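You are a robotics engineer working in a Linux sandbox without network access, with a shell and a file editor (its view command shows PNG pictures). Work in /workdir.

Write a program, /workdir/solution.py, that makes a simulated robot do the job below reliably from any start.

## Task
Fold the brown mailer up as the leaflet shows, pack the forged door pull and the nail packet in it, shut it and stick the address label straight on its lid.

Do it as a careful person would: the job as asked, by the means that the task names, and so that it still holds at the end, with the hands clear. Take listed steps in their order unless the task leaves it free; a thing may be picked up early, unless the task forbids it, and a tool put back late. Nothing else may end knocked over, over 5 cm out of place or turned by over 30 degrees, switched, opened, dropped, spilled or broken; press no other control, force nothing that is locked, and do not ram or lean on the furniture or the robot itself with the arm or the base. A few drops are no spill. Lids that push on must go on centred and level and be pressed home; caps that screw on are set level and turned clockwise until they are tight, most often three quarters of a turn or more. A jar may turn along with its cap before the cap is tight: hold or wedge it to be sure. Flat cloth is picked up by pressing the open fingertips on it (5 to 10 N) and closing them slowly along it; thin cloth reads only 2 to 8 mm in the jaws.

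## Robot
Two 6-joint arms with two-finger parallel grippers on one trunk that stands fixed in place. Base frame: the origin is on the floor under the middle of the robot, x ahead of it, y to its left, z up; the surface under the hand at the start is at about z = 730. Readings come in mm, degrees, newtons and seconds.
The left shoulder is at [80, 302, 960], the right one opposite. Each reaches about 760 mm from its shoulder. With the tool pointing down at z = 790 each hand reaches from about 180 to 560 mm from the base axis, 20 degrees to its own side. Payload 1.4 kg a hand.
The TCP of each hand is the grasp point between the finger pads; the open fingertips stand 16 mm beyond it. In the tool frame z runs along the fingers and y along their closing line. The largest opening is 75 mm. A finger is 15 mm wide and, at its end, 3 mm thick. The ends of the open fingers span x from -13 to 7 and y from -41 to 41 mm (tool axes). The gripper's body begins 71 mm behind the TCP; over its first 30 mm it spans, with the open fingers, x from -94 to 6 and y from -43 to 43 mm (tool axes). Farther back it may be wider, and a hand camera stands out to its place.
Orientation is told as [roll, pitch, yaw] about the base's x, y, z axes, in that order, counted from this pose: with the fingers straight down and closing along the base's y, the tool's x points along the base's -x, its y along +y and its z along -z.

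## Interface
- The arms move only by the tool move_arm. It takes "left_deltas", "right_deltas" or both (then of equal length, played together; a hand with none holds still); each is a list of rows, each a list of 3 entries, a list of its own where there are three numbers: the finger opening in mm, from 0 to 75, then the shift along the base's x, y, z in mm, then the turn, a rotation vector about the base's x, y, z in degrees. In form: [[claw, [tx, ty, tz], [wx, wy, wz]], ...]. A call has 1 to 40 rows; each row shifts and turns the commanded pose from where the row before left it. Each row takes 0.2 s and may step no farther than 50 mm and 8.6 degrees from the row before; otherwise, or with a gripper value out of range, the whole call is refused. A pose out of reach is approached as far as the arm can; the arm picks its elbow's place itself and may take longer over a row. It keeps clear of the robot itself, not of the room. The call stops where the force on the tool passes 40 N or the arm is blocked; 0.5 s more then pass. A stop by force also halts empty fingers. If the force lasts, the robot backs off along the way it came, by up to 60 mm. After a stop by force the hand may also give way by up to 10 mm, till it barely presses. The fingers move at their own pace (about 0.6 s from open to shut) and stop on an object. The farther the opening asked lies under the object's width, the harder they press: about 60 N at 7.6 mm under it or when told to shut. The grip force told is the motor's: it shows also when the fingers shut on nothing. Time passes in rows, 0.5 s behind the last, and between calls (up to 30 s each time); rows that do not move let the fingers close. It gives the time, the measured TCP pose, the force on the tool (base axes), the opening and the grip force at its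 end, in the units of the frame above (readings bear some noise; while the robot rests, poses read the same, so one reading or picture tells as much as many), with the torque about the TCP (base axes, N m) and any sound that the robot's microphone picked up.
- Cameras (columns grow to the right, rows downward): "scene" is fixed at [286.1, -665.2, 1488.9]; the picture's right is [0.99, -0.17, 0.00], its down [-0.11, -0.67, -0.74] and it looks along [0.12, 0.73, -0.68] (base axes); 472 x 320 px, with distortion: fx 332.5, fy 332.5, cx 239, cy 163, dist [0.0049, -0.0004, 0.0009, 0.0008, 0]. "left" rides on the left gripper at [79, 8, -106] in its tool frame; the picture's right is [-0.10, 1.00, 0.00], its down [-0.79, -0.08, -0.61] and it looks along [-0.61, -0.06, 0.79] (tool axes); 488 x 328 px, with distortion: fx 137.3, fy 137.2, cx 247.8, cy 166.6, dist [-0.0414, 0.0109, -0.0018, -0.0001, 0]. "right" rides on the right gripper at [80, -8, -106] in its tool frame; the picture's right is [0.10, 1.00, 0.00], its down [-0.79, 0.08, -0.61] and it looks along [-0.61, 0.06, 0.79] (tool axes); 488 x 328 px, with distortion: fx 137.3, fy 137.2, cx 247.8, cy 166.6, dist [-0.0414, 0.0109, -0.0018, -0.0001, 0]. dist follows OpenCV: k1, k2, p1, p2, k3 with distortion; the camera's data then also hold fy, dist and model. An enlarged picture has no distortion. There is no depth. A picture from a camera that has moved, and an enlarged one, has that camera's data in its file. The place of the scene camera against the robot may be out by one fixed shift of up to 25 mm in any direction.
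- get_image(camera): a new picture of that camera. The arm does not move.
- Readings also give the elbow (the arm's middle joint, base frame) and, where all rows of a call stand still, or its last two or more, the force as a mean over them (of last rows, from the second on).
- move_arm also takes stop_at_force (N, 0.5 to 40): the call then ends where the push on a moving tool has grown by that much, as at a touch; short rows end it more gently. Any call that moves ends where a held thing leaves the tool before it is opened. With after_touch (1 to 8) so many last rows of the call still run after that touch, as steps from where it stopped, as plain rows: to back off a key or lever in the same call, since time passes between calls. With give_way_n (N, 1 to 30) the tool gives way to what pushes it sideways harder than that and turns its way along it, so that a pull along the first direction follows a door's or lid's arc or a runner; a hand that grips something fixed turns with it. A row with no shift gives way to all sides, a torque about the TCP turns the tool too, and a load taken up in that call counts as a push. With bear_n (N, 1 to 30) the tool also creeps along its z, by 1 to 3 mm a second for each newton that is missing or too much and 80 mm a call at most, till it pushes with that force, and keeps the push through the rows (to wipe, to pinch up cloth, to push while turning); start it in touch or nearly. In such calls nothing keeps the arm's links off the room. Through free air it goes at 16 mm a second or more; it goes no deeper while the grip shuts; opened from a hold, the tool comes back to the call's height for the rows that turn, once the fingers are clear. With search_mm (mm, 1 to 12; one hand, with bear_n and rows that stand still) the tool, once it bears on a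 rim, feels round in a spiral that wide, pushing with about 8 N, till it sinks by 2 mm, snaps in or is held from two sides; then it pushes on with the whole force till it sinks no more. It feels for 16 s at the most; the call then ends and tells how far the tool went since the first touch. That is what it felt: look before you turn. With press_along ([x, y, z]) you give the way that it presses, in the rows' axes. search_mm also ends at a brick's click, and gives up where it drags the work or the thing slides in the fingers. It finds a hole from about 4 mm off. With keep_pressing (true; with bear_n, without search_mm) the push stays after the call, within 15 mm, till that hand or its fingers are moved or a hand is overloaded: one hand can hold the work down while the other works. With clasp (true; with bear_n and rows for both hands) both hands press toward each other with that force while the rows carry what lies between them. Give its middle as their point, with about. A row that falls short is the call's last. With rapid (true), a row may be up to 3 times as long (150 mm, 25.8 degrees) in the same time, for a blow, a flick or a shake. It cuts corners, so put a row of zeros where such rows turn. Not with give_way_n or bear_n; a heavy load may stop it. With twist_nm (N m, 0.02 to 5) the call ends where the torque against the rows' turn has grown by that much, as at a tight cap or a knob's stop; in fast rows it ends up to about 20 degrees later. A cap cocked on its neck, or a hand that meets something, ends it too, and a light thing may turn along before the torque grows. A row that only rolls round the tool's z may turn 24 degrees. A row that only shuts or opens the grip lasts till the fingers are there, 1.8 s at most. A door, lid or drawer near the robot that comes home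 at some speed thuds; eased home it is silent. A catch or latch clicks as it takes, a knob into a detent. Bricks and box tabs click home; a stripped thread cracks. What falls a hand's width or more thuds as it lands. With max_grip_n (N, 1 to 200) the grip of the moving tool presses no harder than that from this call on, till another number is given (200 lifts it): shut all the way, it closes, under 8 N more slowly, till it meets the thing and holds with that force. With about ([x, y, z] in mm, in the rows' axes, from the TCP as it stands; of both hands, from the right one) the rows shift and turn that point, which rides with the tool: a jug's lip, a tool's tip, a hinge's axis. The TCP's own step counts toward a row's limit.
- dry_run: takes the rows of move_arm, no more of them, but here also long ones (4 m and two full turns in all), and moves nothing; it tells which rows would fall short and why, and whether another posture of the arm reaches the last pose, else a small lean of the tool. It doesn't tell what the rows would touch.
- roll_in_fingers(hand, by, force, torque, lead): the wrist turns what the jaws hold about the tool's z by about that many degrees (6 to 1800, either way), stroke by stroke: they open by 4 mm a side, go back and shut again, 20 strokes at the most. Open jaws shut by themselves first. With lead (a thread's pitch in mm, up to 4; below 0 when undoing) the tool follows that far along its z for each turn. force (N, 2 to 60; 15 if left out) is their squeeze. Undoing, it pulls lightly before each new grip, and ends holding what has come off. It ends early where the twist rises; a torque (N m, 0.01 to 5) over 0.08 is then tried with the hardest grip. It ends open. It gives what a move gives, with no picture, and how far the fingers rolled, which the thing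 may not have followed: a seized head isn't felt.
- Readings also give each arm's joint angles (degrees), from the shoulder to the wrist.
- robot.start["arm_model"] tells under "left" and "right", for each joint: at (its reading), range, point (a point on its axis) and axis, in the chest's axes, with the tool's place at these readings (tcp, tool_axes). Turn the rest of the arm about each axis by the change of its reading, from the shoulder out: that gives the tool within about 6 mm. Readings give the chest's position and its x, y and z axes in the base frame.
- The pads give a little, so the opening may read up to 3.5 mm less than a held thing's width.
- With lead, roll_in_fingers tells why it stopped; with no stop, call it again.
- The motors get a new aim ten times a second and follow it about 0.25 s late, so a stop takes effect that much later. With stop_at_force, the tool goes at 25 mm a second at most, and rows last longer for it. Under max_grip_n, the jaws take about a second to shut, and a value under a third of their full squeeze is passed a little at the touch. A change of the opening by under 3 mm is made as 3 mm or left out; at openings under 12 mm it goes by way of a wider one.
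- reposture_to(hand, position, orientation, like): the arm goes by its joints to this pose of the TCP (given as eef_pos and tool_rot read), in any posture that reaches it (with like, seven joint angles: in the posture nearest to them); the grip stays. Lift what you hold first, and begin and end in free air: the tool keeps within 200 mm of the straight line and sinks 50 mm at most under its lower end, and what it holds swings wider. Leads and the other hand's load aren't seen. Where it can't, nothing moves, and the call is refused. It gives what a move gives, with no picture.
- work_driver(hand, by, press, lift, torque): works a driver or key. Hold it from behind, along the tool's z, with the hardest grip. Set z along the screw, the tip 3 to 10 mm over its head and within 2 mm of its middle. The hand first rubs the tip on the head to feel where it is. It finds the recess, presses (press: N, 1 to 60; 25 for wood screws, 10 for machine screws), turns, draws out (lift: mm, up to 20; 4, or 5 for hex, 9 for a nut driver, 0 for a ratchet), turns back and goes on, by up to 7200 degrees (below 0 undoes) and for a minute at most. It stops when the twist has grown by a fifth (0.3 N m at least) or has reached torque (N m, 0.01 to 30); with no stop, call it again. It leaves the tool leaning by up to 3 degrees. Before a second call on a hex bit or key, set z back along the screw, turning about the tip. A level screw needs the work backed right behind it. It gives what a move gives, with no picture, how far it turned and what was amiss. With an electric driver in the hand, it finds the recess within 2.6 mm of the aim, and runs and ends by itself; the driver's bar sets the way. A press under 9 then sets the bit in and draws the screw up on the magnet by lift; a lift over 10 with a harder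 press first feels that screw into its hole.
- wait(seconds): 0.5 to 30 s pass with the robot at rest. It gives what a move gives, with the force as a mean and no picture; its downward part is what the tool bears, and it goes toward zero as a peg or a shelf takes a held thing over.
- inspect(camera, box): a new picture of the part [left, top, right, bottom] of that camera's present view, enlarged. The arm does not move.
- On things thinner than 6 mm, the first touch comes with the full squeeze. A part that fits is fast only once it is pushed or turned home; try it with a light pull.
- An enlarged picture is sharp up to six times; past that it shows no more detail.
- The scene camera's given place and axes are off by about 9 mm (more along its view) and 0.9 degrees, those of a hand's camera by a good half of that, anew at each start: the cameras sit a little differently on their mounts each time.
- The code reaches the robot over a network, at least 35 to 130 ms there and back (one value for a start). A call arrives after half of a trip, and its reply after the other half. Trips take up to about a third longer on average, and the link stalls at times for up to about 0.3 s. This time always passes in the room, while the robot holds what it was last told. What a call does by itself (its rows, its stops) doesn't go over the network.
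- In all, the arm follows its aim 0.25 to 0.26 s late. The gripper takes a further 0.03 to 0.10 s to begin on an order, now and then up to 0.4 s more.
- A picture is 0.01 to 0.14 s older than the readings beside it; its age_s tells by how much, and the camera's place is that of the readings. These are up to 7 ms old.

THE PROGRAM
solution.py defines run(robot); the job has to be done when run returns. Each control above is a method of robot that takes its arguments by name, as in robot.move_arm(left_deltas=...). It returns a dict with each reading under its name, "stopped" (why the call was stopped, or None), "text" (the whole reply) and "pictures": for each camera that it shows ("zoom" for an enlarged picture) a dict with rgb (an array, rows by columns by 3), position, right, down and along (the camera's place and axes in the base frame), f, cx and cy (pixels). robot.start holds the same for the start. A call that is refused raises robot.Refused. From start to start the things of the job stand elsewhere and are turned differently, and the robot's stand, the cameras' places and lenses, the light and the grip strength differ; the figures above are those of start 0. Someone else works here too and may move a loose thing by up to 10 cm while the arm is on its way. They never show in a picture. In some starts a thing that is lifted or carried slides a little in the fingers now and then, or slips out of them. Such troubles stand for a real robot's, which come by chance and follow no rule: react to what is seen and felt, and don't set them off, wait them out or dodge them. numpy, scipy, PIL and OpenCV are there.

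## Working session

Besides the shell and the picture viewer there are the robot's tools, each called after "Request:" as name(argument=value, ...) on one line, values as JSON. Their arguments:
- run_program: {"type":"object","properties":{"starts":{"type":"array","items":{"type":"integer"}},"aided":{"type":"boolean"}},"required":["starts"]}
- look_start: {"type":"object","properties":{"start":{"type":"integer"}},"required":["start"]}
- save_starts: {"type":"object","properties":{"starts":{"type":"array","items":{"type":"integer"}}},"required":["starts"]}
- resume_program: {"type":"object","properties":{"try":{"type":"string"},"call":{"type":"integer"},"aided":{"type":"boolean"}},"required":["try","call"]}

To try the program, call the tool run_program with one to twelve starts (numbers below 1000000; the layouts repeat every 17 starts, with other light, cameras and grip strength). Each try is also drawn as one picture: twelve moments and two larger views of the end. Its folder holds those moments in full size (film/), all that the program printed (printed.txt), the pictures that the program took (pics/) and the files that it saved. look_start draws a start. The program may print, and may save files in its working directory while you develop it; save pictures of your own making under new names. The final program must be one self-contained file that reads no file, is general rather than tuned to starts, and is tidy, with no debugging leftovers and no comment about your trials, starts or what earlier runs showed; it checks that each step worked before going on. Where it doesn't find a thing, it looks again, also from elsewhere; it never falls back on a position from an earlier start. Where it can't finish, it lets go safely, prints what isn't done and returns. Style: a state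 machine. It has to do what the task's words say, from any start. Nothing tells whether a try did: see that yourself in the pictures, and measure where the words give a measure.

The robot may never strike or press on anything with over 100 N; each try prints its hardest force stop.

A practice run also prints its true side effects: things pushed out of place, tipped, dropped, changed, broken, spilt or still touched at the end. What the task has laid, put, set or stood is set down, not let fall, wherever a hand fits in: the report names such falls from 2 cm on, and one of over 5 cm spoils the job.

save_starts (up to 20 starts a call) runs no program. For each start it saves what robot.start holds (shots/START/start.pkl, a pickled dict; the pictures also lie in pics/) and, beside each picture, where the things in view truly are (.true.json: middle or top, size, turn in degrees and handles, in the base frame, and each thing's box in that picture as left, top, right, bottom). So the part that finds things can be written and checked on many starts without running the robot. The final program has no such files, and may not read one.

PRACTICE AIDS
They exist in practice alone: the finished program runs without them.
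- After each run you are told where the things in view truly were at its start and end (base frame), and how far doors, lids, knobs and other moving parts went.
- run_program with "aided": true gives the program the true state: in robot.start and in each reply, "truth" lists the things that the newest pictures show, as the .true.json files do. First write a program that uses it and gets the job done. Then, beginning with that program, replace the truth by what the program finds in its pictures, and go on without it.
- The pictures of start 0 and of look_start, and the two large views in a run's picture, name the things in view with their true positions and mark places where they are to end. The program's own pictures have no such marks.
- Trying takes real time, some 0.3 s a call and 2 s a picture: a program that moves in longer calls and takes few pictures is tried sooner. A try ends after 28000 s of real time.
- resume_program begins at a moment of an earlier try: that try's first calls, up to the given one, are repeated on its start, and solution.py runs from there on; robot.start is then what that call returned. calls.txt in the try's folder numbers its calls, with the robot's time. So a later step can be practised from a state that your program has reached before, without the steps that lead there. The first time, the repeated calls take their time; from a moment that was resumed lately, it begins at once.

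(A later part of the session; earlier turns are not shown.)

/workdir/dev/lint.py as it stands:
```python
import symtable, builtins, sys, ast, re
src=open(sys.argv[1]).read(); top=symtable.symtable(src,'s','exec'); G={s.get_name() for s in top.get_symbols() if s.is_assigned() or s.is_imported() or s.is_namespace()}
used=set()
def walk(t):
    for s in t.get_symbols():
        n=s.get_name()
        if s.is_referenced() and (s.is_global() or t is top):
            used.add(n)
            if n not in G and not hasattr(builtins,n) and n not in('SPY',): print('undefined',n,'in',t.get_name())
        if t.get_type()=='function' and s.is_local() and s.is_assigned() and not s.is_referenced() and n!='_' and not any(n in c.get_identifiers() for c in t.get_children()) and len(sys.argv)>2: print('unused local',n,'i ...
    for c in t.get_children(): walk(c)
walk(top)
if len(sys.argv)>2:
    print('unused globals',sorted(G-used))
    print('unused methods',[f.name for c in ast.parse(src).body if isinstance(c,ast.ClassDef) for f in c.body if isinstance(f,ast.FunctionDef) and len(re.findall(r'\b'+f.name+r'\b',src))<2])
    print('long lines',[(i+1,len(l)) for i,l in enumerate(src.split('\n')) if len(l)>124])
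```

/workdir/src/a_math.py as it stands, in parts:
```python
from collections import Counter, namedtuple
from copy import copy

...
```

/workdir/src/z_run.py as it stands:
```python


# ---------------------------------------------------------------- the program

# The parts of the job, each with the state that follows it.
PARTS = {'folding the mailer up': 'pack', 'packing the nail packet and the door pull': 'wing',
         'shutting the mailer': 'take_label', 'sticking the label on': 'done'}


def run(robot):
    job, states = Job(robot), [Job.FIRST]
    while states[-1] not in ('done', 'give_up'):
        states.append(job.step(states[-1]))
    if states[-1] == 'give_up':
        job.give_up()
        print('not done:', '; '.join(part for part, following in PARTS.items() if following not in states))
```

```bash
cd /workdir && sed -i 's/^from copy import copy/from contextlib import suppress\nfrom copy import copy/' src/a_math.py && TRUTH=0 ./b
```

```text
undefined T0 in save
undefined T0 in run
```

Request:
run_program(starts=[8,13,14,17,19,23,29,32,20,22,24,26], aided=true)

```text
start 8: the program ran to its end; ended at 1456 s after 798 calls; force stops 0; side effects: none; picture: runs/088_start8/film.png
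truly, at the start (base frame, mm): brown mailer middle [382.0, 119.0, 731.0], turned -60.0 degrees; forged door pull middle [339.0, 445.0, 744.0], turned -83.0 degrees; brown mailer inside top [385.0, 121.0, 733.0], turned -60.0 degrees; nail packet middle [511.0, 391.0, 739.0], turned 145.0 degrees; address label middle [451.0, -119.0, 805.0], turned -123.0 degrees; brown mailer front wall middle [313.0, 80.0, 731.0], turned to 0.0 degrees (shut 90.0, open 0.0); brown mailer right front ear middle [368.0, -14.0, 731.0], turned to -0.0 degrees (shut 90.0, open 0.0); brown mailer left front ear middle [260.0, 174.0, 731.0], turned to -0.0 degrees (shut 90.0, open 0.0); brown mailer right outer wall middle [439.0, 20.0, 731.0], turned to -0.0 degrees (shut 90.0, open 0.0); brown mailer right wall top middle [453.0, -5.0, 731.0], turned to 0.0 degrees (shut 90.0, open 0.0); brown mailer left inner wall middle [297.0, 268.0, 731.0], turned to 0.0 degrees (shut 90.0, open 0.0); brown mailer left wall top middle [311.0, 243.0, 731.0], turned to 0.0 degrees (shut 90.0, open 0.0); brown mailer right inner wall middle [467.0, -29.0, 731.0], turned to 0.0 degrees (shut 90.0, open 0.0); brown mailer left outer wall middle [325.0, 218.0, 731.0], turned to -0.0 degrees (shut 90.0, open 0.0); brown mailer left back ear middle [396.0, 252.0, 731.0], turned to 0.0 degrees (shut 90.0, open 0.0); brown mailer back wall middle [451.0, 159.0, 731.0], turned to -0.0 degrees (shut 90.0, open 0.0)
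truly, at the end (base frame, mm): forged door pull middle [371.0, 153.0, 747.0], turned 70.0 degrees; brown mailer inside top [397.0, 141.0, 733.0], turned -110.0 degrees; address label middle [392.0, 141.0, 782.0], turned -108.0 degrees; brown mailer lid middle [393.0, 142.0, 780.0], turned to 91.5 degrees (shut 90.0, open 0.0); brown mailer front wall middle [342.0, 161.0, 757.0], turned to 89.4 degrees (shut 90.0, open 0.0); brown mailer tuck flap middle [345.0, 159.0, 756.0], turned to 88.0 degrees (shut 90.0, open 0.0); brown mailer right wall top middle [364.0, 62.0, 783.0], turned to 80.3 degrees (shut 90.0, open 0.0); brown mailer right lid wing middle [367.0, 71.0, 762.0], turned to 94.9 degrees (shut 90.0, open 0.0); brown mailer left wall top middle [422.0, 222.0, 782.0], turned to 91.8 degrees (shut 90.0, open 0.0); brown mailer right inner wall middle [365.0, 65.0, 759.0], turned to 98.8 degrees (shut 90.0, open 0.0); brown mailer right outer wall middle [362.0, 59.0, 757.0], turned to 89.5 degrees (shut 90.0, open 0.0); brown mailer back wall middle [443.0, 124.0, 757.0], turned to 91.1 degrees (shut 90.0, open 0.0); brown mailer left inner wall middle [421.0, 218.0, 757.0], turned to 87.4 degrees (shut 90.0, open 0.0); brown mailer left outer wall middle [423.0, 225.0, 757.0], turned to 89.4 degrees (shut 90.0, open 0.0); label feeder middle [501.0, -151.0, 767.0], turned -123.0 degrees; mailer leaflet middle [790.0, 117.0, 863.0], turned -94.0 degrees
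truly, parts that move: brown mailer front wall turns from 90 (shut) to 0 (open) degrees: 0 at the start, -0.1 to 158.1 on the way, 89.4 at the end; brown mailer right front ear turns from 90 (shut) to 0 (open) degrees: -0 at the start, -69.7 to 144.4 on the way, 89.5 at the end; brown mailer left front ear turns from 90 (shut) to 0 (open) degrees: -0 at the start, -69.7 to 149.8 on the way, 89.5 at the end; brown mailer right outer wall turns from 90 (shut) to 0 (open) degrees: -0 at the start, -0 to 90.5 on the way, 89.5 at the end; brown mailer right wall top turns from 90 (shut) to 0 (open) degrees: 0 at the start, 0 to 99.5 on the way, 80.3 at the end; brown mailer left inner wall turns from 90 (shut) to 0 (open) degrees: 0 at the start, 0 to 111 on the way, 87.4 at the end; brown mailer left wall top turns from 90 (shut) to 0 (open) degrees: 0 at the start, 0 to 98.1 on the way, 91.8 at the end; brown mailer right inner wall turns from 90 (shut) to 0 (open) degrees: 0 at the start, 0 to 111.8 on the way, 98.8 at the end
done @798 cpu 208 wall 2262

start 13: the program ran to its end; ended at 1651 s after 929 calls; force stops 0; side effects: none; picture: runs/088_start13/film.png
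truly, at the start (base frame, mm): brown mailer middle [439.0, 127.0, 731.0], turned 141.0 degrees; forged door pull middle [475.0, 286.0, 744.0], turned -7.0 degrees; brown mailer inside top [436.0, 124.0, 733.0], turned 141.0 degrees; nail packet middle [590.0, 365.0, 739.0], turned -127.0 degrees; address label middle [559.0, -179.0, 805.0], turned -87.0 degrees; brown mailer tuck flap middle [293.0, -54.0, 731.0], turned to -0.0 degrees (shut 90.0, open 0.0); brown mailer lid middle [340.0, 4.0, 731.0], turned to -0.0 degrees (shut 90.0, open 0.0); brown mailer right lid wing middle [265.0, 63.0, 731.0], turned to 0.0 degrees (shut 90.0, open 0.0); brown mailer right front ear middle [404.0, 256.0, 731.0], turned to -0.0 degrees (shut 90.0, open 0.0); brown mailer left lid wing middle [414.0, -57.0, 731.0], turned to 0.0 degrees (shut 90.0, open 0.0); brown mailer right inner wall middle [306.0, 234.0, 731.0], turned to 0.0 degrees (shut 90.0, open 0.0); brown mailer back wall middle [389.0, 65.0, 731.0], turned to -0.0 degrees (shut 90.0, open 0.0); brown mailer right wall top middle [328.0, 216.0, 731.0], turned to 0.0 degrees (shut 90.0, open 0.0); brown mailer right outer wall middle [350.0, 198.0, 731.0], turned to -0.0 degrees (shut 90.0, open 0.0); brown mailer right back ear middle [306.0, 134.0, 731.0], turned to 0.0 degrees (shut 90.0, open 0.0); brown mailer front wall middle [489.0, 188.0, 731.0], turned to 0.0 degrees (shut 90.0, open 0.0)
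truly, at the end (base frame, mm): brown mailer middle [431.0, 40.0, 731.0], turned -84.0 degrees; forged door pull middle [407.0, 39.0, 747.0], turned -86.0 degrees; brown mailer inside top [435.0, 41.0, 733.0], turned -84.0 degrees; nail packet middle [448.0, 44.0, 742.0], turned 96.0 degrees; address label middle [559.0, -179.0, 805.0], turned -87.0 degrees; brown mailer tuck flap middle [376.0, 35.0, 846.0], turned to 19.7 degrees (shut 90.0, open 0.0); brown mailer left lid wing middle [422.0, 115.0, 797.0], turned to 97.1 degrees (shut 90.0, open 0.0); brown mailer lid middle [440.0, 41.0, 811.0], turned to 55.3 degrees (shut 90.0, open 0.0); brown mailer front wall middle [377.0, 35.0, 757.0], turned to 90.3 degrees (shut 90.0, open 0.0); brown mailer left wall top middle [423.0, 125.0, 783.0], turned to 81.0 degrees (shut 90.0, open 0.0); brown mailer right lid wing middle [437.0, -35.0, 797.0], turned to 95.6 degrees (shut 90.0, open 0.0); brown mailer left inner wall middle [423.0, 121.0, 759.0], turned to 98.1 degrees (shut 90.0, open 0.0); brown mailer right wall top middle [439.0, -44.0, 783.0], turned to 81.1 degrees (shut 90.0, open 0.0); brown mailer left outer wall middle [422.0, 129.0, 757.0], turned to 89.5 degrees (shut 90.0, open 0.0); brown mailer right front ear middle [409.0, -47.0, 756.0], turned to 89.5 degrees (shut 90.0, open 0.0); brown mailer right inner wall middle [439.0, -41.0, 759.0], turned to 98.0 degrees (shut 90.0, open 0.0)
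truly, parts that move: brown mailer tuck flap turns from 90 (shut) to 0 (open) degrees: -0 at the start, -9.2 to 96 on the way, 19.7 at the end; brown mailer lid turns from 90 (shut) to 0 (open) degrees: -0 at the start, -23 to 89.8 on the way, 55.3 at the end; brown mailer right lid wing turns from 90 (shut) to 0 (open) degrees: 0 at the start, -1 to 164.6 on the way, 95.6 at the end; brown mailer right front ear turns from 90 (shut) to 0 (open) degrees: -0 at the start, -69.2 to 149.9 on the way, 89.5 at the end; brown mailer left lid wing turns from 90 (shut) to 0 (open) degrees: 0 at the start, -0.3 to 167.4 on the way, 97.1 at the end; brown mailer right inner wall turns from 90 (shut) to 0 (open) degrees: 0 at the start, 0 to 109 on the way, 98 at the end; brown mailer back wall turns from 90 (shut) to 0 (open) degrees: -0 at the start, -0.3 to 154.4 on the way, 91.2 at the end; brown mailer right wall top turns from 90 (shut) to 0 (open) degrees: 0 at the start, 0 to 99.5 on the way, 81.1 at the end
curl_lid: the lid has not lifted
shut: the lid does not stay shut
shut: the lid does not stay shut
shut: the lid does not stay shut
shut: the lid does not stay shut
shut: the lid does not stay shut
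give_up @929 cpu 250 wall 2613

start 14: the program ran to its end; ended at 1627 s after 889 calls; force stops 1, the hardest at 40 N; side effects: none; picture: runs/088_start14/film.png
truly, at the start (base frame, mm): brown mailer middle [369.0, 156.0, 731.0], turned 27.0 degrees; forged door pull middle [553.0, 464.0, 744.0], turned -70.0 degrees; brown mailer inside top [367.0, 160.0, 733.0], turned 27.0 degrees; nail packet middle [312.0, 448.0, 739.0], turned -19.0 degrees; address label middle [395.0, -119.0, 805.0], turned -87.0 degrees; brown mailer left front ear middle [307.0, 37.0, 731.0], turned to -0.0 degrees (shut 90.0, open 0.0); brown mailer left wall top middle [241.0, 91.0, 731.0], turned to -0.0 degrees (shut 90.0, open 0.0); brown mailer left inner wall middle [216.0, 79.0, 731.0], turned to -0.0 degrees (shut 90.0, open 0.0); brown mailer left outer wall middle [267.0, 105.0, 731.0], turned to -0.0 degrees (shut 90.0, open 0.0); brown mailer front wall middle [405.0, 86.0, 731.0], turned to 0.0 degrees (shut 90.0, open 0.0); brown mailer left back ear middle [237.0, 177.0, 731.0], turned to 0.0 degrees (shut 90.0, open 0.0); label feeder middle [456.0, -115.0, 767.0], turned -87.0 degrees; brown mailer lid middle [297.0, 297.0, 731.0], turned to -0.0 degrees (shut 90.0, open 0.0); brown mailer tuck flap middle [264.0, 363.0, 731.0], turned to -0.0 degrees (shut 90.0, open 0.0); brown mailer right lid wing middle [382.0, 341.0, 731.0], turned to 0.0 degrees (shut 90.0, open 0.0); brown mailer left lid wing middle [212.0, 254.0, 731.0], turned to 0.0 degrees (shut 90.0, open 0.0)
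truly, at the end (base frame, mm): brown mailer middle [400.0, 147.0, 731.0], turned -114.0 degrees; forged door pull middle [382.0, 158.0, 747.0], turned 66.0 degrees; brown mailer inside top [404.0, 146.0, 733.0], turned -114.0 degrees; nail packet middle [414.0, 138.0, 742.0], turned -115.0 degrees; address label middle [403.0, 143.0, 782.0], turned -112.0 degrees; brown mailer lid middle [401.0, 147.0, 780.0], turned to 91.5 degrees (shut 90.0, open 0.0); brown mailer right wall top middle [365.0, 70.0, 783.0], turned to 80.5 degrees (shut 90.0, open 0.0); brown mailer front wall middle [351.0, 170.0, 757.0], turned to 89.4 degrees (shut 90.0, open 0.0); brown mailer tuck flap middle [354.0, 168.0, 756.0], turned to 88.0 degrees (shut 90.0, open 0.0); brown mailer right lid wing middle [370.0, 79.0, 762.0], turned to 95.9 degrees (shut 90.0, open 0.0); brown mailer right inner wall middle [367.0, 73.0, 759.0], turned to 98.6 degrees (shut 90.0, open 0.0); brown mailer right outer wall middle [364.0, 67.0, 757.0], turned to 89.5 degrees (shut 90.0, open 0.0); brown mailer right back ear middle [393.0, 57.0, 755.0], turned to 89.5 degrees (shut 90.0, open 0.0); brown mailer left wall top middle [436.0, 225.0, 782.0], turned to 90.9 degrees (shut 90.0, open 0.0); brown mailer back wall middle [449.0, 125.0, 757.0], turned to 91.0 degrees (shut 90.0, open 0.0); brown mailer left lid wing middle [432.0, 216.0, 762.0], turned to 94.1 degrees (shut 90.0, open 0.0)
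truly, parts that move: brown mailer left front ear turns from 90 (shut) to 0 (open) degrees: -0 at the start, -71.4 to 152.3 on the way, 89.5 at the end; brown mailer left wall top turns from 90 (shut) to 0 (open) degrees: -0 at the start, -0 to 99.3 on the way, 90.9 at the end; brown mailer left inner wall turns from 90 (shut) to 0 (open) degrees: -0 at the start, -0 to 109.2 on the way, 88.3 at the end; brown mailer left outer wall turns from 90 (shut) to 0 (open) degrees: -0 at the start, -0 to 90.5 on the way, 89.4 at the end; brown mailer front wall turns from 90 (shut) to 0 (open) degrees: 0 at the start, 0 to 158.7 on the way, 89.4 at the end; brown mailer left back ear turns from 90 (shut) to 0 (open) degrees: 0 at the start, -68.1 to 140.9 on the way, 89.5 at the end; brown mailer lid turns from 90 (shut) to 0 (open) degrees: -0 at the start, -35.9 to 91.5 on the way, 91.5 at the end; brown mailer tuck flap turns from 90 (shut) to 0 (open) degrees: -0 at the start, -12.1 to 109 on the way, 88 at the end
curl_lid: the lid has not lifted
tuck: the tuck flap does not stay bent
done @889 cpu 247 wall 2570

start 17: the program ran to its end; ended at 1531 s after 840 calls; force stops 1, the hardest at 41 N; side effects: none; picture: runs/088_start17/film.png
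truly, at the start (base frame, mm): brown mailer middle [461.0, 122.0, 731.0], turned -144.0 degrees; forged door pull middle [532.0, 425.0, 744.0], turned -133.0 degrees; brown mailer inside top [463.0, 119.0, 733.0], turned -144.0 degrees; nail packet middle [419.0, 307.0, 739.0], turned 31.0 degrees; address label middle [386.0, -305.0, 805.0], turned -126.0 degrees; brown mailer right inner wall middle [322.0, 22.0, 731.0], turned to 0.0 degrees (shut 90.0, open 0.0); brown mailer right wall top middle [345.0, 39.0, 731.0], turned to 0.0 degrees (shut 90.0, open 0.0); brown mailer right outer wall middle [369.0, 56.0, 731.0], turned to -0.0 degrees (shut 90.0, open 0.0); brown mailer front wall middle [415.0, 187.0, 731.0], turned to 0.0 degrees (shut 90.0, open 0.0); brown mailer right back ear middle [419.0, -4.0, 731.0], turned to 0.0 degrees (shut 90.0, open 0.0); brown mailer right front ear middle [327.0, 122.0, 731.0], turned to -0.0 degrees (shut 90.0, open 0.0); brown mailer left front ear middle [503.0, 249.0, 731.0], turned to -0.0 degrees (shut 90.0, open 0.0); brown mailer right lid wing middle [477.0, -62.0, 731.0], turned to 0.0 degrees (shut 90.0, open 0.0); brown mailer left outer wall middle [553.0, 189.0, 731.0], turned to -0.0 degrees (shut 90.0, open 0.0); brown mailer back wall middle [508.0, 58.0, 731.0], turned to -0.0 degrees (shut 90.0, open 0.0); brown mailer left wall top middle [577.0, 206.0, 731.0], turned to 0.0 degrees (shut 90.0, open 0.0)
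truly, at the end (base frame, mm): brown mailer middle [472.0, 35.0, 731.0], turned -90.0 degrees; forged door pull middle [446.0, 35.0, 747.0], turned 90.0 degrees; brown mailer inside top [476.0, 35.0, 733.0], turned -90.0 degrees; nail packet middle [488.0, 33.0, 742.0], turned -91.0 degrees; address label middle [386.0, -305.0, 805.0], turned -126.0 degrees; brown mailer tuck flap middle [436.0, 35.0, 856.0], turned to 65.5 degrees (shut 90.0, open 0.0); brown mailer lid middle [491.0, 35.0, 822.0], turned to 40.1 degrees (shut 90.0, open 0.0); brown mailer right lid wing middle [476.0, -41.0, 811.0], turned to 95.1 degrees (shut 90.0, open 0.0); brown mailer left lid wing middle [476.0, 110.0, 811.0], turned to 95.6 degrees (shut 90.0, open 0.0); brown mailer right wall top middle [471.0, -51.0, 783.0], turned to 80.8 degrees (shut 90.0, open 0.0); brown mailer left wall top middle [472.0, 120.0, 783.0], turned to 80.8 degrees (shut 90.0, open 0.0); brown mailer front wall middle [417.0, 35.0, 757.0], turned to 89.5 degrees (shut 90.0, open 0.0); brown mailer right inner wall middle [471.0, -47.0, 759.0], turned to 98.3 degrees (shut 90.0, open 0.0); brown mailer right outer wall middle [471.0, -54.0, 757.0], turned to 89.5 degrees (shut 90.0, open 0.0); brown mailer left outer wall middle [472.0, 123.0, 757.0], turned to 89.5 degrees (shut 90.0, open 0.0); brown mailer back wall middle [525.0, 34.0, 757.0], turned to 90.6 degrees (shut 90.0, open 0.0)
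truly, parts that move: brown mailer right inner wall turns from 90 (shut) to 0 (open) degrees: 0 at the start, 0 to 110.5 on the way, 98.3 at the end; brown mailer right wall top turns from 90 (shut) to 0 (open) degrees: 0 at the start, -0.1 to 99.4 on the way, 80.8 at the end; brown mailer right outer wall turns from 90 (shut) to 0 (open) degrees: -0 at the start, -0 to 90.5 on the way, 89.5 at the end; brown mailer front wall turns from 90 (shut) to 0 (open) degrees: 0 at the start, 0 to 159.7 on the way, 89.5 at the end; brown mailer right back ear turns from 90 (shut) to 0 (open) degrees: 0 at the start, -38.8 to 140 on the way, 89.5 at the end; brown mailer right front ear turns from 90 (shut) to 0 (open) degrees: -0 at the start, -74.4 to 147.7 on the way, 89.5 at the end; brown mailer left front ear turns from 90 (shut) to 0 (open) degrees: -0 at the start, -74.4 to 150.8 on the way, 89.5 at the end; brown mailer right lid wing turns from 90 (shut) to 0 (open) degrees: 0 at the start, -1.2 to 163.8 on the way, 95.1 at the end
curl_lid: right hand out of reach, approached as far as the arm can
shut: stopped in row 21 (right hand): the force on the tool passed its limit at 41 N (the readings are from after the stop); the commanded pose is now the measured one
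shut: right hand out of reach, approached as far as the arm can
shut: a pose is out of reach
shut: a pose is out of reach
shut: a pose is out of reach
give_up @840 cpu 281 wall 2484

start 19: the program ran to its end; ended at 1695 s after 888 calls; force stops 0; side effects: none; picture: runs/088_start19/film.png
truly, at the start (base frame, mm): brown mailer middle [252.0, -9.0, 731.0], turned -93.0 degrees; forged door pull middle [330.0, 336.0, 744.0], turned -174.0 degrees; brown mailer inside top [256.0, -10.0, 733.0], turned -93.0 degrees; nail packet middle [375.0, 252.0, 739.0], turned 37.0 degrees; address label middle [425.0, -362.0, 805.0], turned -61.0 degrees; brown mailer right outer wall middle [246.0, -123.0, 731.0], turned to -0.0 degrees (shut 90.0, open 0.0); brown mailer back wall middle [331.0, -13.0, 731.0], turned to -0.0 degrees (shut 90.0, open 0.0); brown mailer right back ear middle [324.0, -122.0, 731.0], turned to 0.0 degrees (shut 90.0, open 0.0); brown mailer right wall top middle [245.0, -152.0, 731.0], turned to 0.0 degrees (shut 90.0, open 0.0); brown mailer left inner wall middle [260.0, 161.0, 731.0], turned to 0.0 degrees (shut 90.0, open 0.0); brown mailer front wall middle [173.0, -6.0, 731.0], turned to 0.0 degrees (shut 90.0, open 0.0); brown mailer left wall top middle [259.0, 133.0, 731.0], turned to 0.0 degrees (shut 90.0, open 0.0); brown mailer right front ear middle [168.0, -114.0, 731.0], turned to -0.0 degrees (shut 90.0, open 0.0); brown mailer right inner wall middle [243.0, -180.0, 731.0], turned to 0.0 degrees (shut 90.0, open 0.0); brown mailer left outer wall middle [257.0, 104.0, 731.0], turned to -0.0 degrees (shut 90.0, open 0.0); brown mailer left back ear middle [335.0, 95.0, 731.0], turned to 0.0 degrees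 (shut 90.0, open 0.0)
truly, at the end (base frame, mm): brown mailer middle [430.0, 33.0, 731.0], turned -93.0 degrees; brown mailer inside top [434.0, 33.0, 733.0], turned -93.0 degrees; address label middle [431.0, 35.0, 782.0], turned -91.0 degrees; brown mailer lid middle [431.0, 33.0, 780.0], turned to 91.4 degrees (shut 90.0, open 0.0); brown mailer front wall middle [376.0, 36.0, 757.0], turned to 89.4 degrees (shut 90.0, open 0.0); brown mailer tuck flap middle [379.0, 36.0, 756.0], turned to 88.0 degrees (shut 90.0, open 0.0); brown mailer right wall top middle [426.0, -52.0, 783.0], turned to 81.7 degrees (shut 90.0, open 0.0); brown mailer left wall top middle [434.0, 118.0, 783.0], turned to 80.6 degrees (shut 90.0, open 0.0); brown mailer right lid wing middle [427.0, -42.0, 762.0], turned to 96.3 degrees (shut 90.0, open 0.0); brown mailer left lid wing middle [434.0, 108.0, 762.0], turned to 95.5 degrees (shut 90.0, open 0.0); brown mailer right inner wall middle [426.0, -48.0, 758.0], turned to 97.4 degrees (shut 90.0, open 0.0); brown mailer back wall middle [484.0, 31.0, 757.0], turned to 91.1 degrees (shut 90.0, open 0.0); brown mailer right outer wall middle [426.0, -55.0, 757.0], turned to 89.5 degrees (shut 90.0, open 0.0); brown mailer left inner wall middle [434.0, 115.0, 759.0], turned to 98.5 degrees (shut 90.0, open 0.0); brown mailer left front ear middle [404.0, 120.0, 756.0], turned to 89.5 degrees (shut 90.0, open 0.0); brown mailer left outer wall middle [435.0, 122.0, 757.0], turned to 89.5 degrees (shut 90.0, open 0.0)
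truly, parts that move: brown mailer right outer wall turns from 90 (shut) to 0 (open) degrees: -0 at the start, -0.1 to 90.5 on the way, 89.5 at the end; brown mailer back wall turns from 90 (shut) to 0 (open) degrees: -0 at the start, -0.3 to 151.2 on the way, 91.1 at the end; brown mailer right back ear turns from 90 (shut) to 0 (open) degrees: 0 at the start, -40.8 to 141 on the way, 89.5 at the end; brown mailer right wall top turns from 90 (shut) to 0 (open) degrees: 0 at the start, -0.1 to 99.4 on the way, 81.7 at the end; brown mailer left inner wall turns from 90 (shut) to 0 (open) degrees: 0 at the start, 0 to 110.1 on the way, 98.5 at the end; brown mailer front wall turns from 90 (shut) to 0 (open) degrees: 0 at the start, 0 to 158.8 on the way, 89.4 at the end; brown mailer left wall top turns from 90 (shut) to 0 (open) degrees: 0 at the start, 0 to 98.4 on the way, 80.6 at the end; brown mailer right front ear turns from 90 (shut) to 0 (open) degrees: -0 at the start, -59 to 149.7 on the way, 89.5 at the end
curl_lid: the lid has not lifted
ears: the pull is not in the jaws
done @888 cpu 353 wall 2725

start 23: the program ran to its end; ended at 1696 s after 921 calls; force stops 0; side effects: none; picture: runs/088_start23/film.png
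truly, at the start (base frame, mm): brown mailer middle [431.0, -50.0, 731.0], turned -57.0 degrees; forged door pull middle [513.0, 173.0, 744.0], turned 11.0 degrees; brown mailer inside top [435.0, -48.0, 733.0], turned -57.0 degrees; nail packet middle [330.0, 217.0, 739.0], turned -38.0 degrees; address label middle [514.0, -289.0, 805.0], turned -121.0 degrees; brown mailer left inner wall middle [337.0, 93.0, 731.0], turned to 0.0 degrees (shut 90.0, open 0.0); brown mailer left wall top middle [353.0, 69.0, 731.0], turned to 0.0 degrees (shut 90.0, open 0.0); brown mailer left outer wall middle [369.0, 45.0, 731.0], turned to -0.0 degrees (shut 90.0, open 0.0); brown mailer left front ear middle [306.0, -2.0, 731.0], turned to -0.0 degrees (shut 90.0, open 0.0); brown mailer left back ear middle [437.0, 83.0, 731.0], turned to 0.0 degrees (shut 90.0, open 0.0); brown mailer front wall middle [365.0, -94.0, 731.0], turned to 0.0 degrees (shut 90.0, open 0.0); brown mailer left lid wing middle [512.0, 117.0, 731.0], turned to 0.0 degrees (shut 90.0, open 0.0); brown mailer back wall middle [498.0, -6.0, 731.0], turned to -0.0 degrees (shut 90.0, open 0.0); brown mailer right front ear middle [425.0, -184.0, 731.0], turned to -0.0 degrees (shut 90.0, open 0.0); brown mailer lid middle [563.0, 36.0, 731.0], turned to -0.0 degrees (shut 90.0, open 0.0); brown mailer right outer wall middle [494.0, -145.0, 731.0], turned to -0.0 degrees (shut 90.0, open 0.0)
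truly, at the end (base frame, mm): brown mailer middle [348.0, 17.0, 731.0], turned -91.0 degrees; address label middle [346.0, 16.0, 782.0], turned -93.0 degrees; brown mailer lid middle [348.0, 17.0, 780.0], turned to 91.5 degrees (shut 90.0, open 0.0); brown mailer front wall middle [293.0, 18.0, 757.0], turned to 89.4 degrees (shut 90.0, open 0.0); brown mailer tuck flap middle [297.0, 18.0, 756.0], turned to 88.0 degrees (shut 90.0, open 0.0); brown mailer right wall top middle [346.0, -69.0, 783.0], turned to 88.3 degrees (shut 90.0, open 0.0); brown mailer left wall top middle [350.0, 102.0, 782.0], turned to 91.1 degrees (shut 90.0, open 0.0); brown mailer right lid wing middle [346.0, -59.0, 762.0], turned to 94.0 degrees (shut 90.0, open 0.0); brown mailer left lid wing middle [350.0, 92.0, 762.0], turned to 94.9 degrees (shut 90.0, open 0.0); brown mailer back wall middle [401.0, 15.0, 757.0], turned to 91.0 degrees (shut 90.0, open 0.0); brown mailer left inner wall middle [350.0, 98.0, 757.0], turned to 88.1 degrees (shut 90.0, open 0.0); brown mailer right outer wall middle [345.0, -72.0, 757.0], turned to 89.4 degrees (shut 90.0, open 0.0); brown mailer left outer wall middle [350.0, 105.0, 757.0], turned to 89.4 degrees (shut 90.0, open 0.0); label feeder middle [565.0, -321.0, 767.0], turned -121.0 degrees
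truly, parts that move: brown mailer left inner wall turns from 90 (shut) to 0 (open) degrees: 0 at the start, 0 to 109.4 on the way, 88.1 at the end; brown mailer left wall top turns from 90 (shut) to 0 (open) degrees: 0 at the start, -0.2 to 98.7 on the way, 91.1 at the end; brown mailer left outer wall turns from 90 (shut) to 0 (open) degrees: -0 at the start, -0 to 90.5 on the way, 89.4 at the end; brown mailer left front ear turns from 90 (shut) to 0 (open) degrees: -0 at the start, -74.9 to 147.1 on the way, 89.5 at the end; brown mailer left back ear turns from 90 (shut) to 0 (open) degrees: 0 at the start, -57.6 to 140 on the way, 89.5 at the end; brown mailer front wall turns from 90 (shut) to 0 (open) degrees: 0 at the start, 0 to 159.7 on the way, 89.4 at the end; brown mailer left lid wing turns from 90 (shut) to 0 (open) degrees: 0 at the start, 0 to 165.4 on the way, 94.9 at the end; brown mailer back wall turns from 90 (shut) to 0 (open) degrees: -0 at the start, -0.3 to 155.9 on the way, 91 at the end
shut: the lid does not stay shut
shut: the lid does not stay shut
done @921 cpu 269 wall 2691

start 29: the program ran to its end; ended at 1609 s after 789 calls; force stops 0; side effects: none; picture: runs/088_start29/film.png
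truly, at the start (base frame, mm): brown mailer middle [306.0, -54.0, 731.0], turned 27.0 degrees; forged door pull middle [383.0, 319.0, 744.0], turned 81.0 degrees; brown mailer inside top [304.0, -50.0, 733.0], turned 27.0 degrees; nail packet middle [246.0, 270.0, 739.0], turned -62.0 degrees; address label middle [302.0, -328.0, 805.0], turned -72.0 degrees; brown mailer right lid wing middle [320.0, 131.0, 731.0], turned to 0.0 degrees (shut 90.0, open 0.0); brown mailer right back ear middle [368.0, 65.0, 731.0], turned to 0.0 degrees (shut 90.0, open 0.0); brown mailer lid middle [236.0, 87.0, 731.0], turned to -0.0 degrees (shut 90.0, open 0.0); brown mailer back wall middle [270.0, 17.0, 731.0], turned to -0.0 degrees (shut 90.0, open 0.0); brown mailer tuck flap middle [202.0, 153.0, 731.0], turned to -0.0 degrees (shut 90.0, open 0.0); brown mailer right outer wall middle [408.0, -3.0, 731.0], turned to -0.0 degrees (shut 90.0, open 0.0); brown mailer right wall top middle [434.0, 10.0, 731.0], turned to 0.0 degrees (shut 90.0, open 0.0); brown mailer right inner wall middle [459.0, 23.0, 731.0], turned to 0.0 degrees (shut 90.0, open 0.0); brown mailer left lid wing middle [150.0, 45.0, 731.0], turned to 0.0 degrees (shut 90.0, open 0.0); brown mailer left outer wall middle [204.0, -105.0, 731.0], turned to -0.0 degrees (shut 90.0, open 0.0); brown mailer front wall middle [342.0, -125.0, 731.0], turned to 0.0 degrees (shut 90.0, open 0.0)
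truly, at the end (base frame, mm): address label middle [281.0, -355.0, 730.0], turned -73.0 degrees; brown mailer right wall top middle [469.0, -59.0, 783.0], turned to 81.4 degrees (shut 90.0, open 0.0); brown mailer right outer wall middle [470.0, -62.0, 757.0], turned to 89.5 degrees (shut 90.0, open 0.0); label feeder middle [360.0, -309.0, 767.0], turned -72.0 degrees; brown mailer front wall middle [393.0, 8.0, 757.0], turned to 89.0 degrees (shut 90.0, open 0.0); brown mailer lid middle [446.0, 23.0, 780.0], turned to 91.1 degrees (shut 90.0, open 0.0); brown mailer left wall top middle [422.0, 105.0, 782.0], turned to 91.5 degrees (shut 90.0, open 0.0); brown mailer left inner wall middle [423.0, 101.0, 757.0], turned to 87.7 degrees (shut 90.0, open 0.0); brown mailer left outer wall middle [421.0, 108.0, 757.0], turned to 89.4 degrees (shut 90.0, open 0.0); mailer leaflet middle [709.0, 99.0, 863.0], turned -87.0 degrees
truly, parts that move: brown mailer right lid wing turns from 90 (shut) to 0 (open) degrees: 0 at the start, -1.5 to 166.3 on the way, 96.7 at the end; brown mailer right back ear turns from 90 (shut) to 0 (open) degrees: 0 at the start, -41.9 to 139.1 on the way, 89.5 at the end; brown mailer lid turns from 90 (shut) to 0 (open) degrees: -0 at the start, -25.9 to 91.1 on the way, 91.1 at the end; brown mailer back wall turns from 90 (shut) to 0 (open) degrees: -0 at the start, -0.2 to 151.5 on the way, 91.4 at the end; brown mailer tuck flap turns from 90 (shut) to 0 (open) degrees: -0 at the start, -5.8 to 129.4 on the way, 88.4 at the end; brown mailer right outer wall turns from 90 (shut) to 0 (open) degrees: -0 at the start, -0 to 90.6 on the way, 89.5 at the end; brown mailer right wall top turns from 90 (shut) to 0 (open) degrees: 0 at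 the start, 0 to 99.4 on the way, 81.4 at the end; brown mailer right inner wall turns from 90 (shut) to 0 (open) degrees: 0 at the start, 0 to 107.7 on the way, 97.7 at the end
stick_label: right hand out of reach, approached as far as the arm can
stick_label: the left arm is in the way
stick_label: the left arm is in the way
stick_label: the left arm is in the way
stick_label: the left arm is in the way
give_up @789 cpu 331 wall 2624

start 32: the program ran to its end; ended at 1787 s after 915 calls; force stops 0; side effects: none; picture: runs/088_start32/film.png
truly, at the start (base frame, mm): brown mailer middle [375.0, 75.0, 731.0], turned -153.0 degrees; forged door pull middle [609.0, 189.0, 744.0], turned -71.0 degrees; brown mailer inside top [377.0, 71.0, 733.0], turned -153.0 degrees; nail packet middle [448.0, 273.0, 739.0], turned -142.0 degrees; address label middle [373.0, -343.0, 805.0], turned -118.0 degrees; brown mailer right lid wing middle [363.0, -110.0, 731.0], turned to 0.0 degrees (shut 90.0, open 0.0); brown mailer right back ear middle [314.0, -44.0, 731.0], turned to 0.0 degrees (shut 90.0, open 0.0); brown mailer right wall top middle [248.0, 10.0, 731.0], turned to -0.0 degrees (shut 90.0, open 0.0); brown mailer right outer wall middle [274.0, 23.0, 731.0], turned to -0.0 degrees (shut 90.0, open 0.0); brown mailer lid middle [447.0, -65.0, 731.0], turned to -0.0 degrees (shut 90.0, open 0.0); brown mailer right inner wall middle [223.0, -3.0, 731.0], turned to -0.0 degrees (shut 90.0, open 0.0); brown mailer back wall middle [412.0, 4.0, 731.0], turned to -0.0 degrees (shut 90.0, open 0.0); brown mailer tuck flap middle [481.0, -131.0, 731.0], turned to -0.0 degrees (shut 90.0, open 0.0); brown mailer front wall middle [339.0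, 145.0, 731.0], turned to 0.0 degrees (shut 90.0, open 0.0); brown mailer right front ear middle [243.0, 95.0, 731.0], turned to -0.0 degrees (shut 90.0, open 0.0); brown mailer left lid wing middle [532.0, -23.0, 731.0], turned to 0.0 degrees (shut 90.0, open 0.0)
truly, at the end (base frame, mm): brown mailer middle [363.0, 20.0, 731.0], turned -91.0 degrees; brown mailer inside top [367.0, 20.0, 733.0], turned -91.0 degrees; address label middle [363.0, 19.0, 782.0], turned -87.0 degrees; brown mailer lid middle [363.0, 20.0, 780.0], turned to 91.5 degrees (shut 90.0, open 0.0); brown mailer front wall middle [308.0, 21.0, 757.0], turned to 89.4 degrees (shut 90.0, open 0.0); brown mailer tuck flap middle [311.0, 21.0, 756.0], turned to 88.0 degrees (shut 90.0, open 0.0); brown mailer right wall top middle [361.0, -65.0, 782.0], turned to 92.0 degrees (shut 90.0, open 0.0); brown mailer left wall top middle [364.0, 105.0, 782.0], turned to 91.4 degrees (shut 90.0, open 0.0); brown mailer right lid wing middle [362.0, -55.0, 762.0], turned to 95.3 degrees (shut 90.0, open 0.0); brown mailer left lid wing middle [364.0, 95.0, 762.0], turned to 95.8 degrees (shut 90.0, open 0.0); brown mailer right inner wall middle [361.0, -61.0, 757.0], turned to 87.1 degrees (shut 90.0, open 0.0); brown mailer left inner wall middle [364.0, 102.0, 757.0], turned to 87.8 degrees (shut 90.0, open 0.0); brown mailer back wall middle [416.0, 19.0, 757.0], turned to 91.0 degrees (shut 90.0, open 0.0); brown mailer right outer wall middle [361.0, -68.0, 757.0], turned to 89.4 degrees (shut 90.0, open 0.0); brown mailer left outer wall middle [364.0, 109.0, 757.0], turned to 89.4 degrees (shut 90.0, open 0.0); label feeder middle [426.0, -371.0, 767.0], turned -118.0 degrees
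truly, parts that move: brown mailer right lid wing turns from 90 (shut) to 0 (open) degrees: 0 at the start, 0 to 164.1 on the way, 95.3 at the end; brown mailer right back ear turns from 90 (shut) to 0 (open) degrees: 0 at the start, -66.3 to 140.5 on the way, 89.5 at the end; brown mailer right wall top turns from 90 (shut) to 0 (open) degrees: -0 at the start, -0.1 to 99.5 on the way, 92 at the end; brown mailer right outer wall turns from 90 (shut) to 0 (open) degrees: -0 at the start, -0 to 90.5 on the way, 89.4 at the end; brown mailer lid turns from 90 (shut) to 0 (open) degrees: -0 at the start, -32.6 to 91.5 on the way, 91.5 at the end; brown mailer right inner wall turns from 90 (shut) to 0 (open) degrees: -0 at the start, -0 to 107.9 on the way, 87.1 at the end; brown mailer back wall turns from 90 (shut) to 0 (open) degrees: -0 at the start, -0.3 to 158.6 on the way, 91 at the end; brown mailer tuck flap turns from 90 (shut) to 0 (open) degrees: -0 at the start, -9 to 126.2 on the way, 88 at the end
shut: the lid does not stay shut
shut: the lid does not stay shut
done @915 cpu 309 wall 2708

start 20: the program ran to its end; ended at 1572 s after 799 calls; force stops 0; side effects: none; picture: runs/088_start20/film.png
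truly, at the start (base frame, mm): brown mailer middle [288.0, 43.0, 731.0], turned -64.0 degrees; forged door pull middle [370.0, 337.0, 744.0], turned -66.0 degrees; brown mailer inside top [291.0, 45.0, 733.0], turned -64.0 degrees; nail packet middle [246.0, 305.0, 739.0], turned -113.0 degrees; address label middle [319.0, -396.0, 805.0], turned -69.0 degrees; brown mailer right front ear middle [265.0, -88.0, 731.0], turned to -0.0 degrees (shut 90.0, open 0.0); brown mailer right outer wall middle [338.0, -59.0, 731.0], turned to -0.0 degrees (shut 90.0, open 0.0); brown mailer right wall top middle [350.0, -85.0, 731.0], turned to 0.0 degrees (shut 90.0, open 0.0); brown mailer front wall middle [216.0, 9.0, 731.0], turned to 0.0 degrees (shut 90.0, open 0.0); brown mailer right inner wall middle [362.0, -111.0, 731.0], turned to 0.0 degrees (shut 90.0, open 0.0); brown mailer left back ear middle [311.0, 175.0, 731.0], turned to 0.0 degrees (shut 90.0, open 0.0); brown mailer left lid wing middle [389.0, 198.0, 731.0], turned to 0.0 degrees (shut 90.0, open 0.0); brown mailer right back ear middle [405.0, -20.0, 731.0], turned to 0.0 degrees (shut 90.0, open 0.0); brown mailer left wall top middle [225.0, 172.0, 731.0], turned to 0.0 degrees (shut 90.0, open 0.0); brown mailer back wall middle [359.0, 78.0, 731.0], turned to -0.0 degrees (shut 90.0, open 0.0); brown mailer left outer wall middle [238.0, 146.0, 731.0], turned to -0.0 degrees (shut 90.0, open 0.0)
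truly, at the end (base frame, mm): brown mailer middle [414.0, 27.0, 731.0], turned -89.0 degrees; brown mailer inside top [418.0, 27.0, 733.0], turned -89.0 degrees; address label middle [320.0, -402.0, 805.0], turned -67.0 degrees; brown mailer lid middle [415.0, 27.0, 780.0], turned to 91.5 degrees (shut 90.0, open 0.0); brown mailer front wall middle [360.0, 26.0, 757.0], turned to 89.4 degrees (shut 90.0, open 0.0); brown mailer tuck flap middle [363.0, 26.0, 756.0], turned to 88.0 degrees (shut 90.0, open 0.0); brown mailer left wall top middle [412.0, 112.0, 783.0], turned to 79.6 degrees (shut 90.0, open 0.0); brown mailer right wall top middle [416.0, -58.0, 782.0], turned to 91.5 degrees (shut 90.0, open 0.0); brown mailer left lid wing middle [413.0, 102.0, 762.0], turned to 95.0 degrees (shut 90.0, open 0.0); brown mailer right lid wing middle [416.0, -48.0, 762.0], turned to 95.0 degrees (shut 90.0, open 0.0); brown mailer left inner wall middle [412.0, 108.0, 759.0], turned to 99.4 degrees (shut 90.0, open 0.0); brown mailer left front ear middle [381.0, 111.0, 756.0], turned to 89.5 degrees (shut 90.0, open 0.0); brown mailer back wall middle [468.0, 28.0, 757.0], turned to 91.0 degrees (shut 90.0, open 0.0); brown mailer right inner wall middle [416.0, -54.0, 757.0], turned to 87.7 degrees (shut 90.0, open 0.0); brown mailer left outer wall middle [412.0, 115.0, 757.0], turned to 89.5 degrees (shut 90.0, open 0.0); brown mailer right outer wall middle [416.0, -62.0, 757.0], turned to 89.4 degrees (shut 90.0, open 0.0)
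truly, parts that move: brown mailer right front ear turns from 90 (shut) to 0 (open) degrees: -0 at the start, -70.7 to 148.8 on the way, 89.5 at the end; brown mailer right outer wall turns from 90 (shut) to 0 (open) degrees: -0 at the start, -0.1 to 90.5 on the way, 89.4 at the end; brown mailer right wall top turns from 90 (shut) to 0 (open) degrees: 0 at the start, -0.1 to 99.5 on the way, 91.5 at the end; brown mailer front wall turns from 90 (shut) to 0 (open) degrees: 0 at the start, -0.1 to 158.4 on the way, 89.4 at the end; brown mailer right inner wall turns from 90 (shut) to 0 (open) degrees: 0 at the start, -0.2 to 110.5 on the way, 87.7 at the end; brown mailer left back ear turns from 90 (shut) to 0 (open) degrees: 0 at the start, -31.2 to 136.5 on the way, 89.5 at the end; brown mailer left lid wing turns from 90 (shut) to 0 (open) degrees: 0 at the start, 0 to 168.2 on the way, 95 at the end; brown mailer right back ear turns from 90 (shut) to 0 (open) degrees: 0 at the start, -31.2 to 137.9 on the way, 89.5 at the end
the label is not stuck straight in the middle of the lid
done @799 cpu 335 wall 2616

start 22: the program ran to its end; ended at 1682 s after 912 calls; force stops 1, the hardest at 40 N; side effects: none; picture: runs/088_start22/film.png
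truly, at the start (base frame, mm): brown mailer middle [426.0, 94.0, 731.0], turned -67.0 degrees; forged door pull middle [587.0, 399.0, 744.0], turned -101.0 degrees; brown mailer inside top [430.0, 96.0, 733.0], turned -67.0 degrees; nail packet middle [478.0, 373.0, 739.0], turned 28.0 degrees; address label middle [506.0, -197.0, 805.0], turned -92.0 degrees; brown mailer front wall middle [354.0, 63.0, 731.0], turned to 0.0 degrees (shut 90.0, open 0.0); brown mailer right front ear middle [398.0, -36.0, 731.0], turned to -0.0 degrees (shut 90.0, open 0.0); brown mailer left front ear middle [311.0, 162.0, 731.0], turned to -0.0 degrees (shut 90.0, open 0.0); brown mailer right outer wall middle [472.0, -10.0, 731.0], turned to -0.0 degrees (shut 90.0, open 0.0); brown mailer right wall top middle [483.0, -37.0, 731.0], turned to 0.0 degrees (shut 90.0, open 0.0); brown mailer right inner wall middle [495.0, -63.0, 731.0], turned to 0.0 degrees (shut 90.0, open 0.0); brown mailer left outer wall middle [381.0, 199.0, 731.0], turned to -0.0 degrees (shut 90.0, open 0.0); brown mailer left wall top middle [369.0, 225.0, 731.0], turned to 0.0 degrees (shut 90.0, open 0.0); brown mailer back wall middle [499.0, 126.0, 731.0], turned to -0.0 degrees (shut 90.0, open 0.0); brown mailer right back ear middle [541.0, 26.0, 731.0], turned to 0.0 degrees (shut 90.0, open 0.0); brown mailer left inner wall middle [358.0, 251.0, 731.0], turned to 0.0 degrees (shut 90.0, open 0.0)
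truly, at the end (base frame, mm): brown mailer middle [419.0, 32.0, 731.0], turned -90.0 degrees; forged door pull middle [390.0, 43.0, 747.0], turned -87.0 degrees; brown mailer inside top [423.0, 32.0, 733.0], turned -90.0 degrees; address label middle [420.0, 34.0, 782.0], turned -88.0 degrees; brown mailer lid middle [420.0, 32.0, 780.0], turned to 91.5 degrees (shut 90.0, open 0.0); brown mailer front wall middle [365.0, 31.0, 757.0], turned to 89.4 degrees (shut 90.0, open 0.0); brown mailer left wall top middle [419.0, 117.0, 783.0], turned to 81.4 degrees (shut 90.0, open 0.0); brown mailer right wall top middle [419.0, -54.0, 783.0], turned to 81.2 degrees (shut 90.0, open 0.0); brown mailer left lid wing middle [419.0, 106.0, 762.0], turned to 98.7 degrees (shut 90.0, open 0.0); brown mailer right lid wing middle [419.0, -43.0, 762.0], turned to 97.4 degrees (shut 90.0, open 0.0); brown mailer left inner wall middle [419.0, 113.0, 759.0], turned to 97.7 degrees (shut 90.0, open 0.0); brown mailer left front ear middle [388.0, 117.0, 756.0], turned to 89.5 degrees (shut 90.0, open 0.0); brown mailer right inner wall middle [419.0, -50.0, 759.0], turned to 97.9 degrees (shut 90.0, open 0.0); brown mailer back wall middle [473.0, 32.0, 757.0], turned to 91.0 degrees (shut 90.0, open 0.0); brown mailer left outer wall middle [419.0, 120.0, 757.0], turned to 89.5 degrees (shut 90.0, open 0.0); brown mailer right outer wall middle [419.0, -57.0, 757.0], turned to 89.5 degrees (shut 90.0, open 0.0)
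truly, parts that move: brown mailer front wall turns from 90 (shut) to 0 (open) degrees: 0 at the start, 0 to 159.7 on the way, 89.4 at the end; brown mailer right front ear turns from 90 (shut) to 0 (open) degrees: -0 at the start, -74.5 to 145.3 on the way, 89.5 at the end; brown mailer left front ear turns from 90 (shut) to 0 (open) degrees: -0 at the start, -74.5 to 153.2 on the way, 89.5 at the end; brown mailer right outer wall turns from 90 (shut) to 0 (open) degrees: -0 at the start, -0 to 90.6 on the way, 89.5 at the end; brown mailer right wall top turns from 90 (shut) to 0 (open) degrees: 0 at the start, 0 to 99.5 on the way, 81.2 at the end; brown mailer right inner wall turns from 90 (shut) to 0 (open) degrees: 0 at the start, 0 to 110.1 on the way, 97.9 at the end; brown mailer left outer wall turns from 90 (shut) to 0 (open) degrees: -0 at the start, -0 to 90.6 on the way, 89.5 at the end; brown mailer left wall top turns from 90 (shut) to 0 (open) degrees: 0 at the start, 0 to 98.3 on the way, 81.4 at the end
wing: a wing does not stay in
shut: the lid does not stay shut
shut: stopped in row 23 (right hand): the force on the tool passed its limit at 40 N (the readings are from after the stop); the commanded pose is now the measured one
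done @912 cpu 265 wall 2684

start 24: the program ran to its end; ended at 1578 s after 796 calls; force stops 0; side effects: none; picture: runs/088_start24/film.png
truly, at the start (base frame, mm): brown mailer middle [405.0, 13.0, 731.0], turned 25.0 degrees; forged door pull middle [584.0, 341.0, 744.0], turned -150.0 degrees; brown mailer inside top [403.0, 17.0, 733.0], turned 25.0 degrees; nail packet middle [479.0, 441.0, 739.0], turned 16.0 degrees; address label middle [334.0, -326.0, 805.0], turned -96.0 degrees; brown mailer left front ear middle [339.0, -103.0, 731.0], turned to -0.0 degrees (shut 90.0, open 0.0); brown mailer lid middle [338.0, 156.0, 731.0], turned to -0.0 degrees (shut 90.0, open 0.0); brown mailer tuck flap middle [307.0, 223.0, 731.0], turned to -0.0 degrees (shut 90.0, open 0.0); brown mailer left outer wall middle [301.0, -35.0, 731.0], turned to -0.0 degrees (shut 90.0, open 0.0); brown mailer left wall top middle [275.0, -47.0, 731.0], turned to 0.0 degrees (shut 90.0, open 0.0); brown mailer right lid wing middle [424.0, 197.0, 731.0], turned to 0.0 degrees (shut 90.0, open 0.0); brown mailer left inner wall middle [249.0, -59.0, 731.0], turned to 0.0 degrees (shut 90.0, open 0.0); brown mailer back wall middle [371.0, 85.0, 731.0], turned to -0.0 degrees (shut 90.0, open 0.0); brown mailer front wall middle [438.0, -59.0, 731.0], turned to 0.0 degrees (shut 90.0, open 0.0); brown mailer left lid wing middle [251.0, 117.0, 731.0], turned to 0.0 degrees (shut 90.0, open 0.0); brown mailer right back ear middle [470.0, 130.0, 731.0], turned to 0.0 degrees (shut 90.0, open 0.0)
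truly, at the end (base frame, mm): brown mailer middle [423.0, 32.0, 731.0], turned -92.0 degrees; brown mailer inside top [427.0, 32.0, 733.0], turned -92.0 degrees; address label middle [422.0, 29.0, 782.0], turned -89.0 degrees; brown mailer lid middle [424.0, 32.0, 780.0], turned to 91.5 degrees (shut 90.0, open 0.0); brown mailer front wall middle [369.0, 33.0, 757.0], turned to 89.4 degrees (shut 90.0, open 0.0); brown mailer tuck flap middle [372.0, 33.0, 756.0], turned to 88.0 degrees (shut 90.0, open 0.0); brown mailer right wall top middle [421.0, -53.0, 783.0], turned to 80.7 degrees (shut 90.0, open 0.0); brown mailer left wall top middle [425.0, 117.0, 783.0], turned to 81.4 degrees (shut 90.0, open 0.0); brown mailer right lid wing middle [421.0, -43.0, 762.0], turned to 95.8 degrees (shut 90.0, open 0.0); brown mailer left lid wing middle [425.0, 107.0, 762.0], turned to 94.8 degrees (shut 90.0, open 0.0); brown mailer right inner wall middle [421.0, -50.0, 759.0], turned to 98.4 degrees (shut 90.0, open 0.0); brown mailer left inner wall middle [425.0, 113.0, 759.0], turned to 97.7 degrees (shut 90.0, open 0.0); brown mailer back wall middle [477.0, 30.0, 757.0], turned to 91.0 degrees (shut 90.0, open 0.0); brown mailer right outer wall middle [421.0, -57.0, 757.0], turned to 89.5 degrees (shut 90.0, open 0.0); brown mailer left outer wall middle [426.0, 120.0, 757.0], turned to 89.5 degrees (shut 90.0, open 0.0); mailer leaflet middle [765.0, -12.0, 863.0], turned -90.0 degrees
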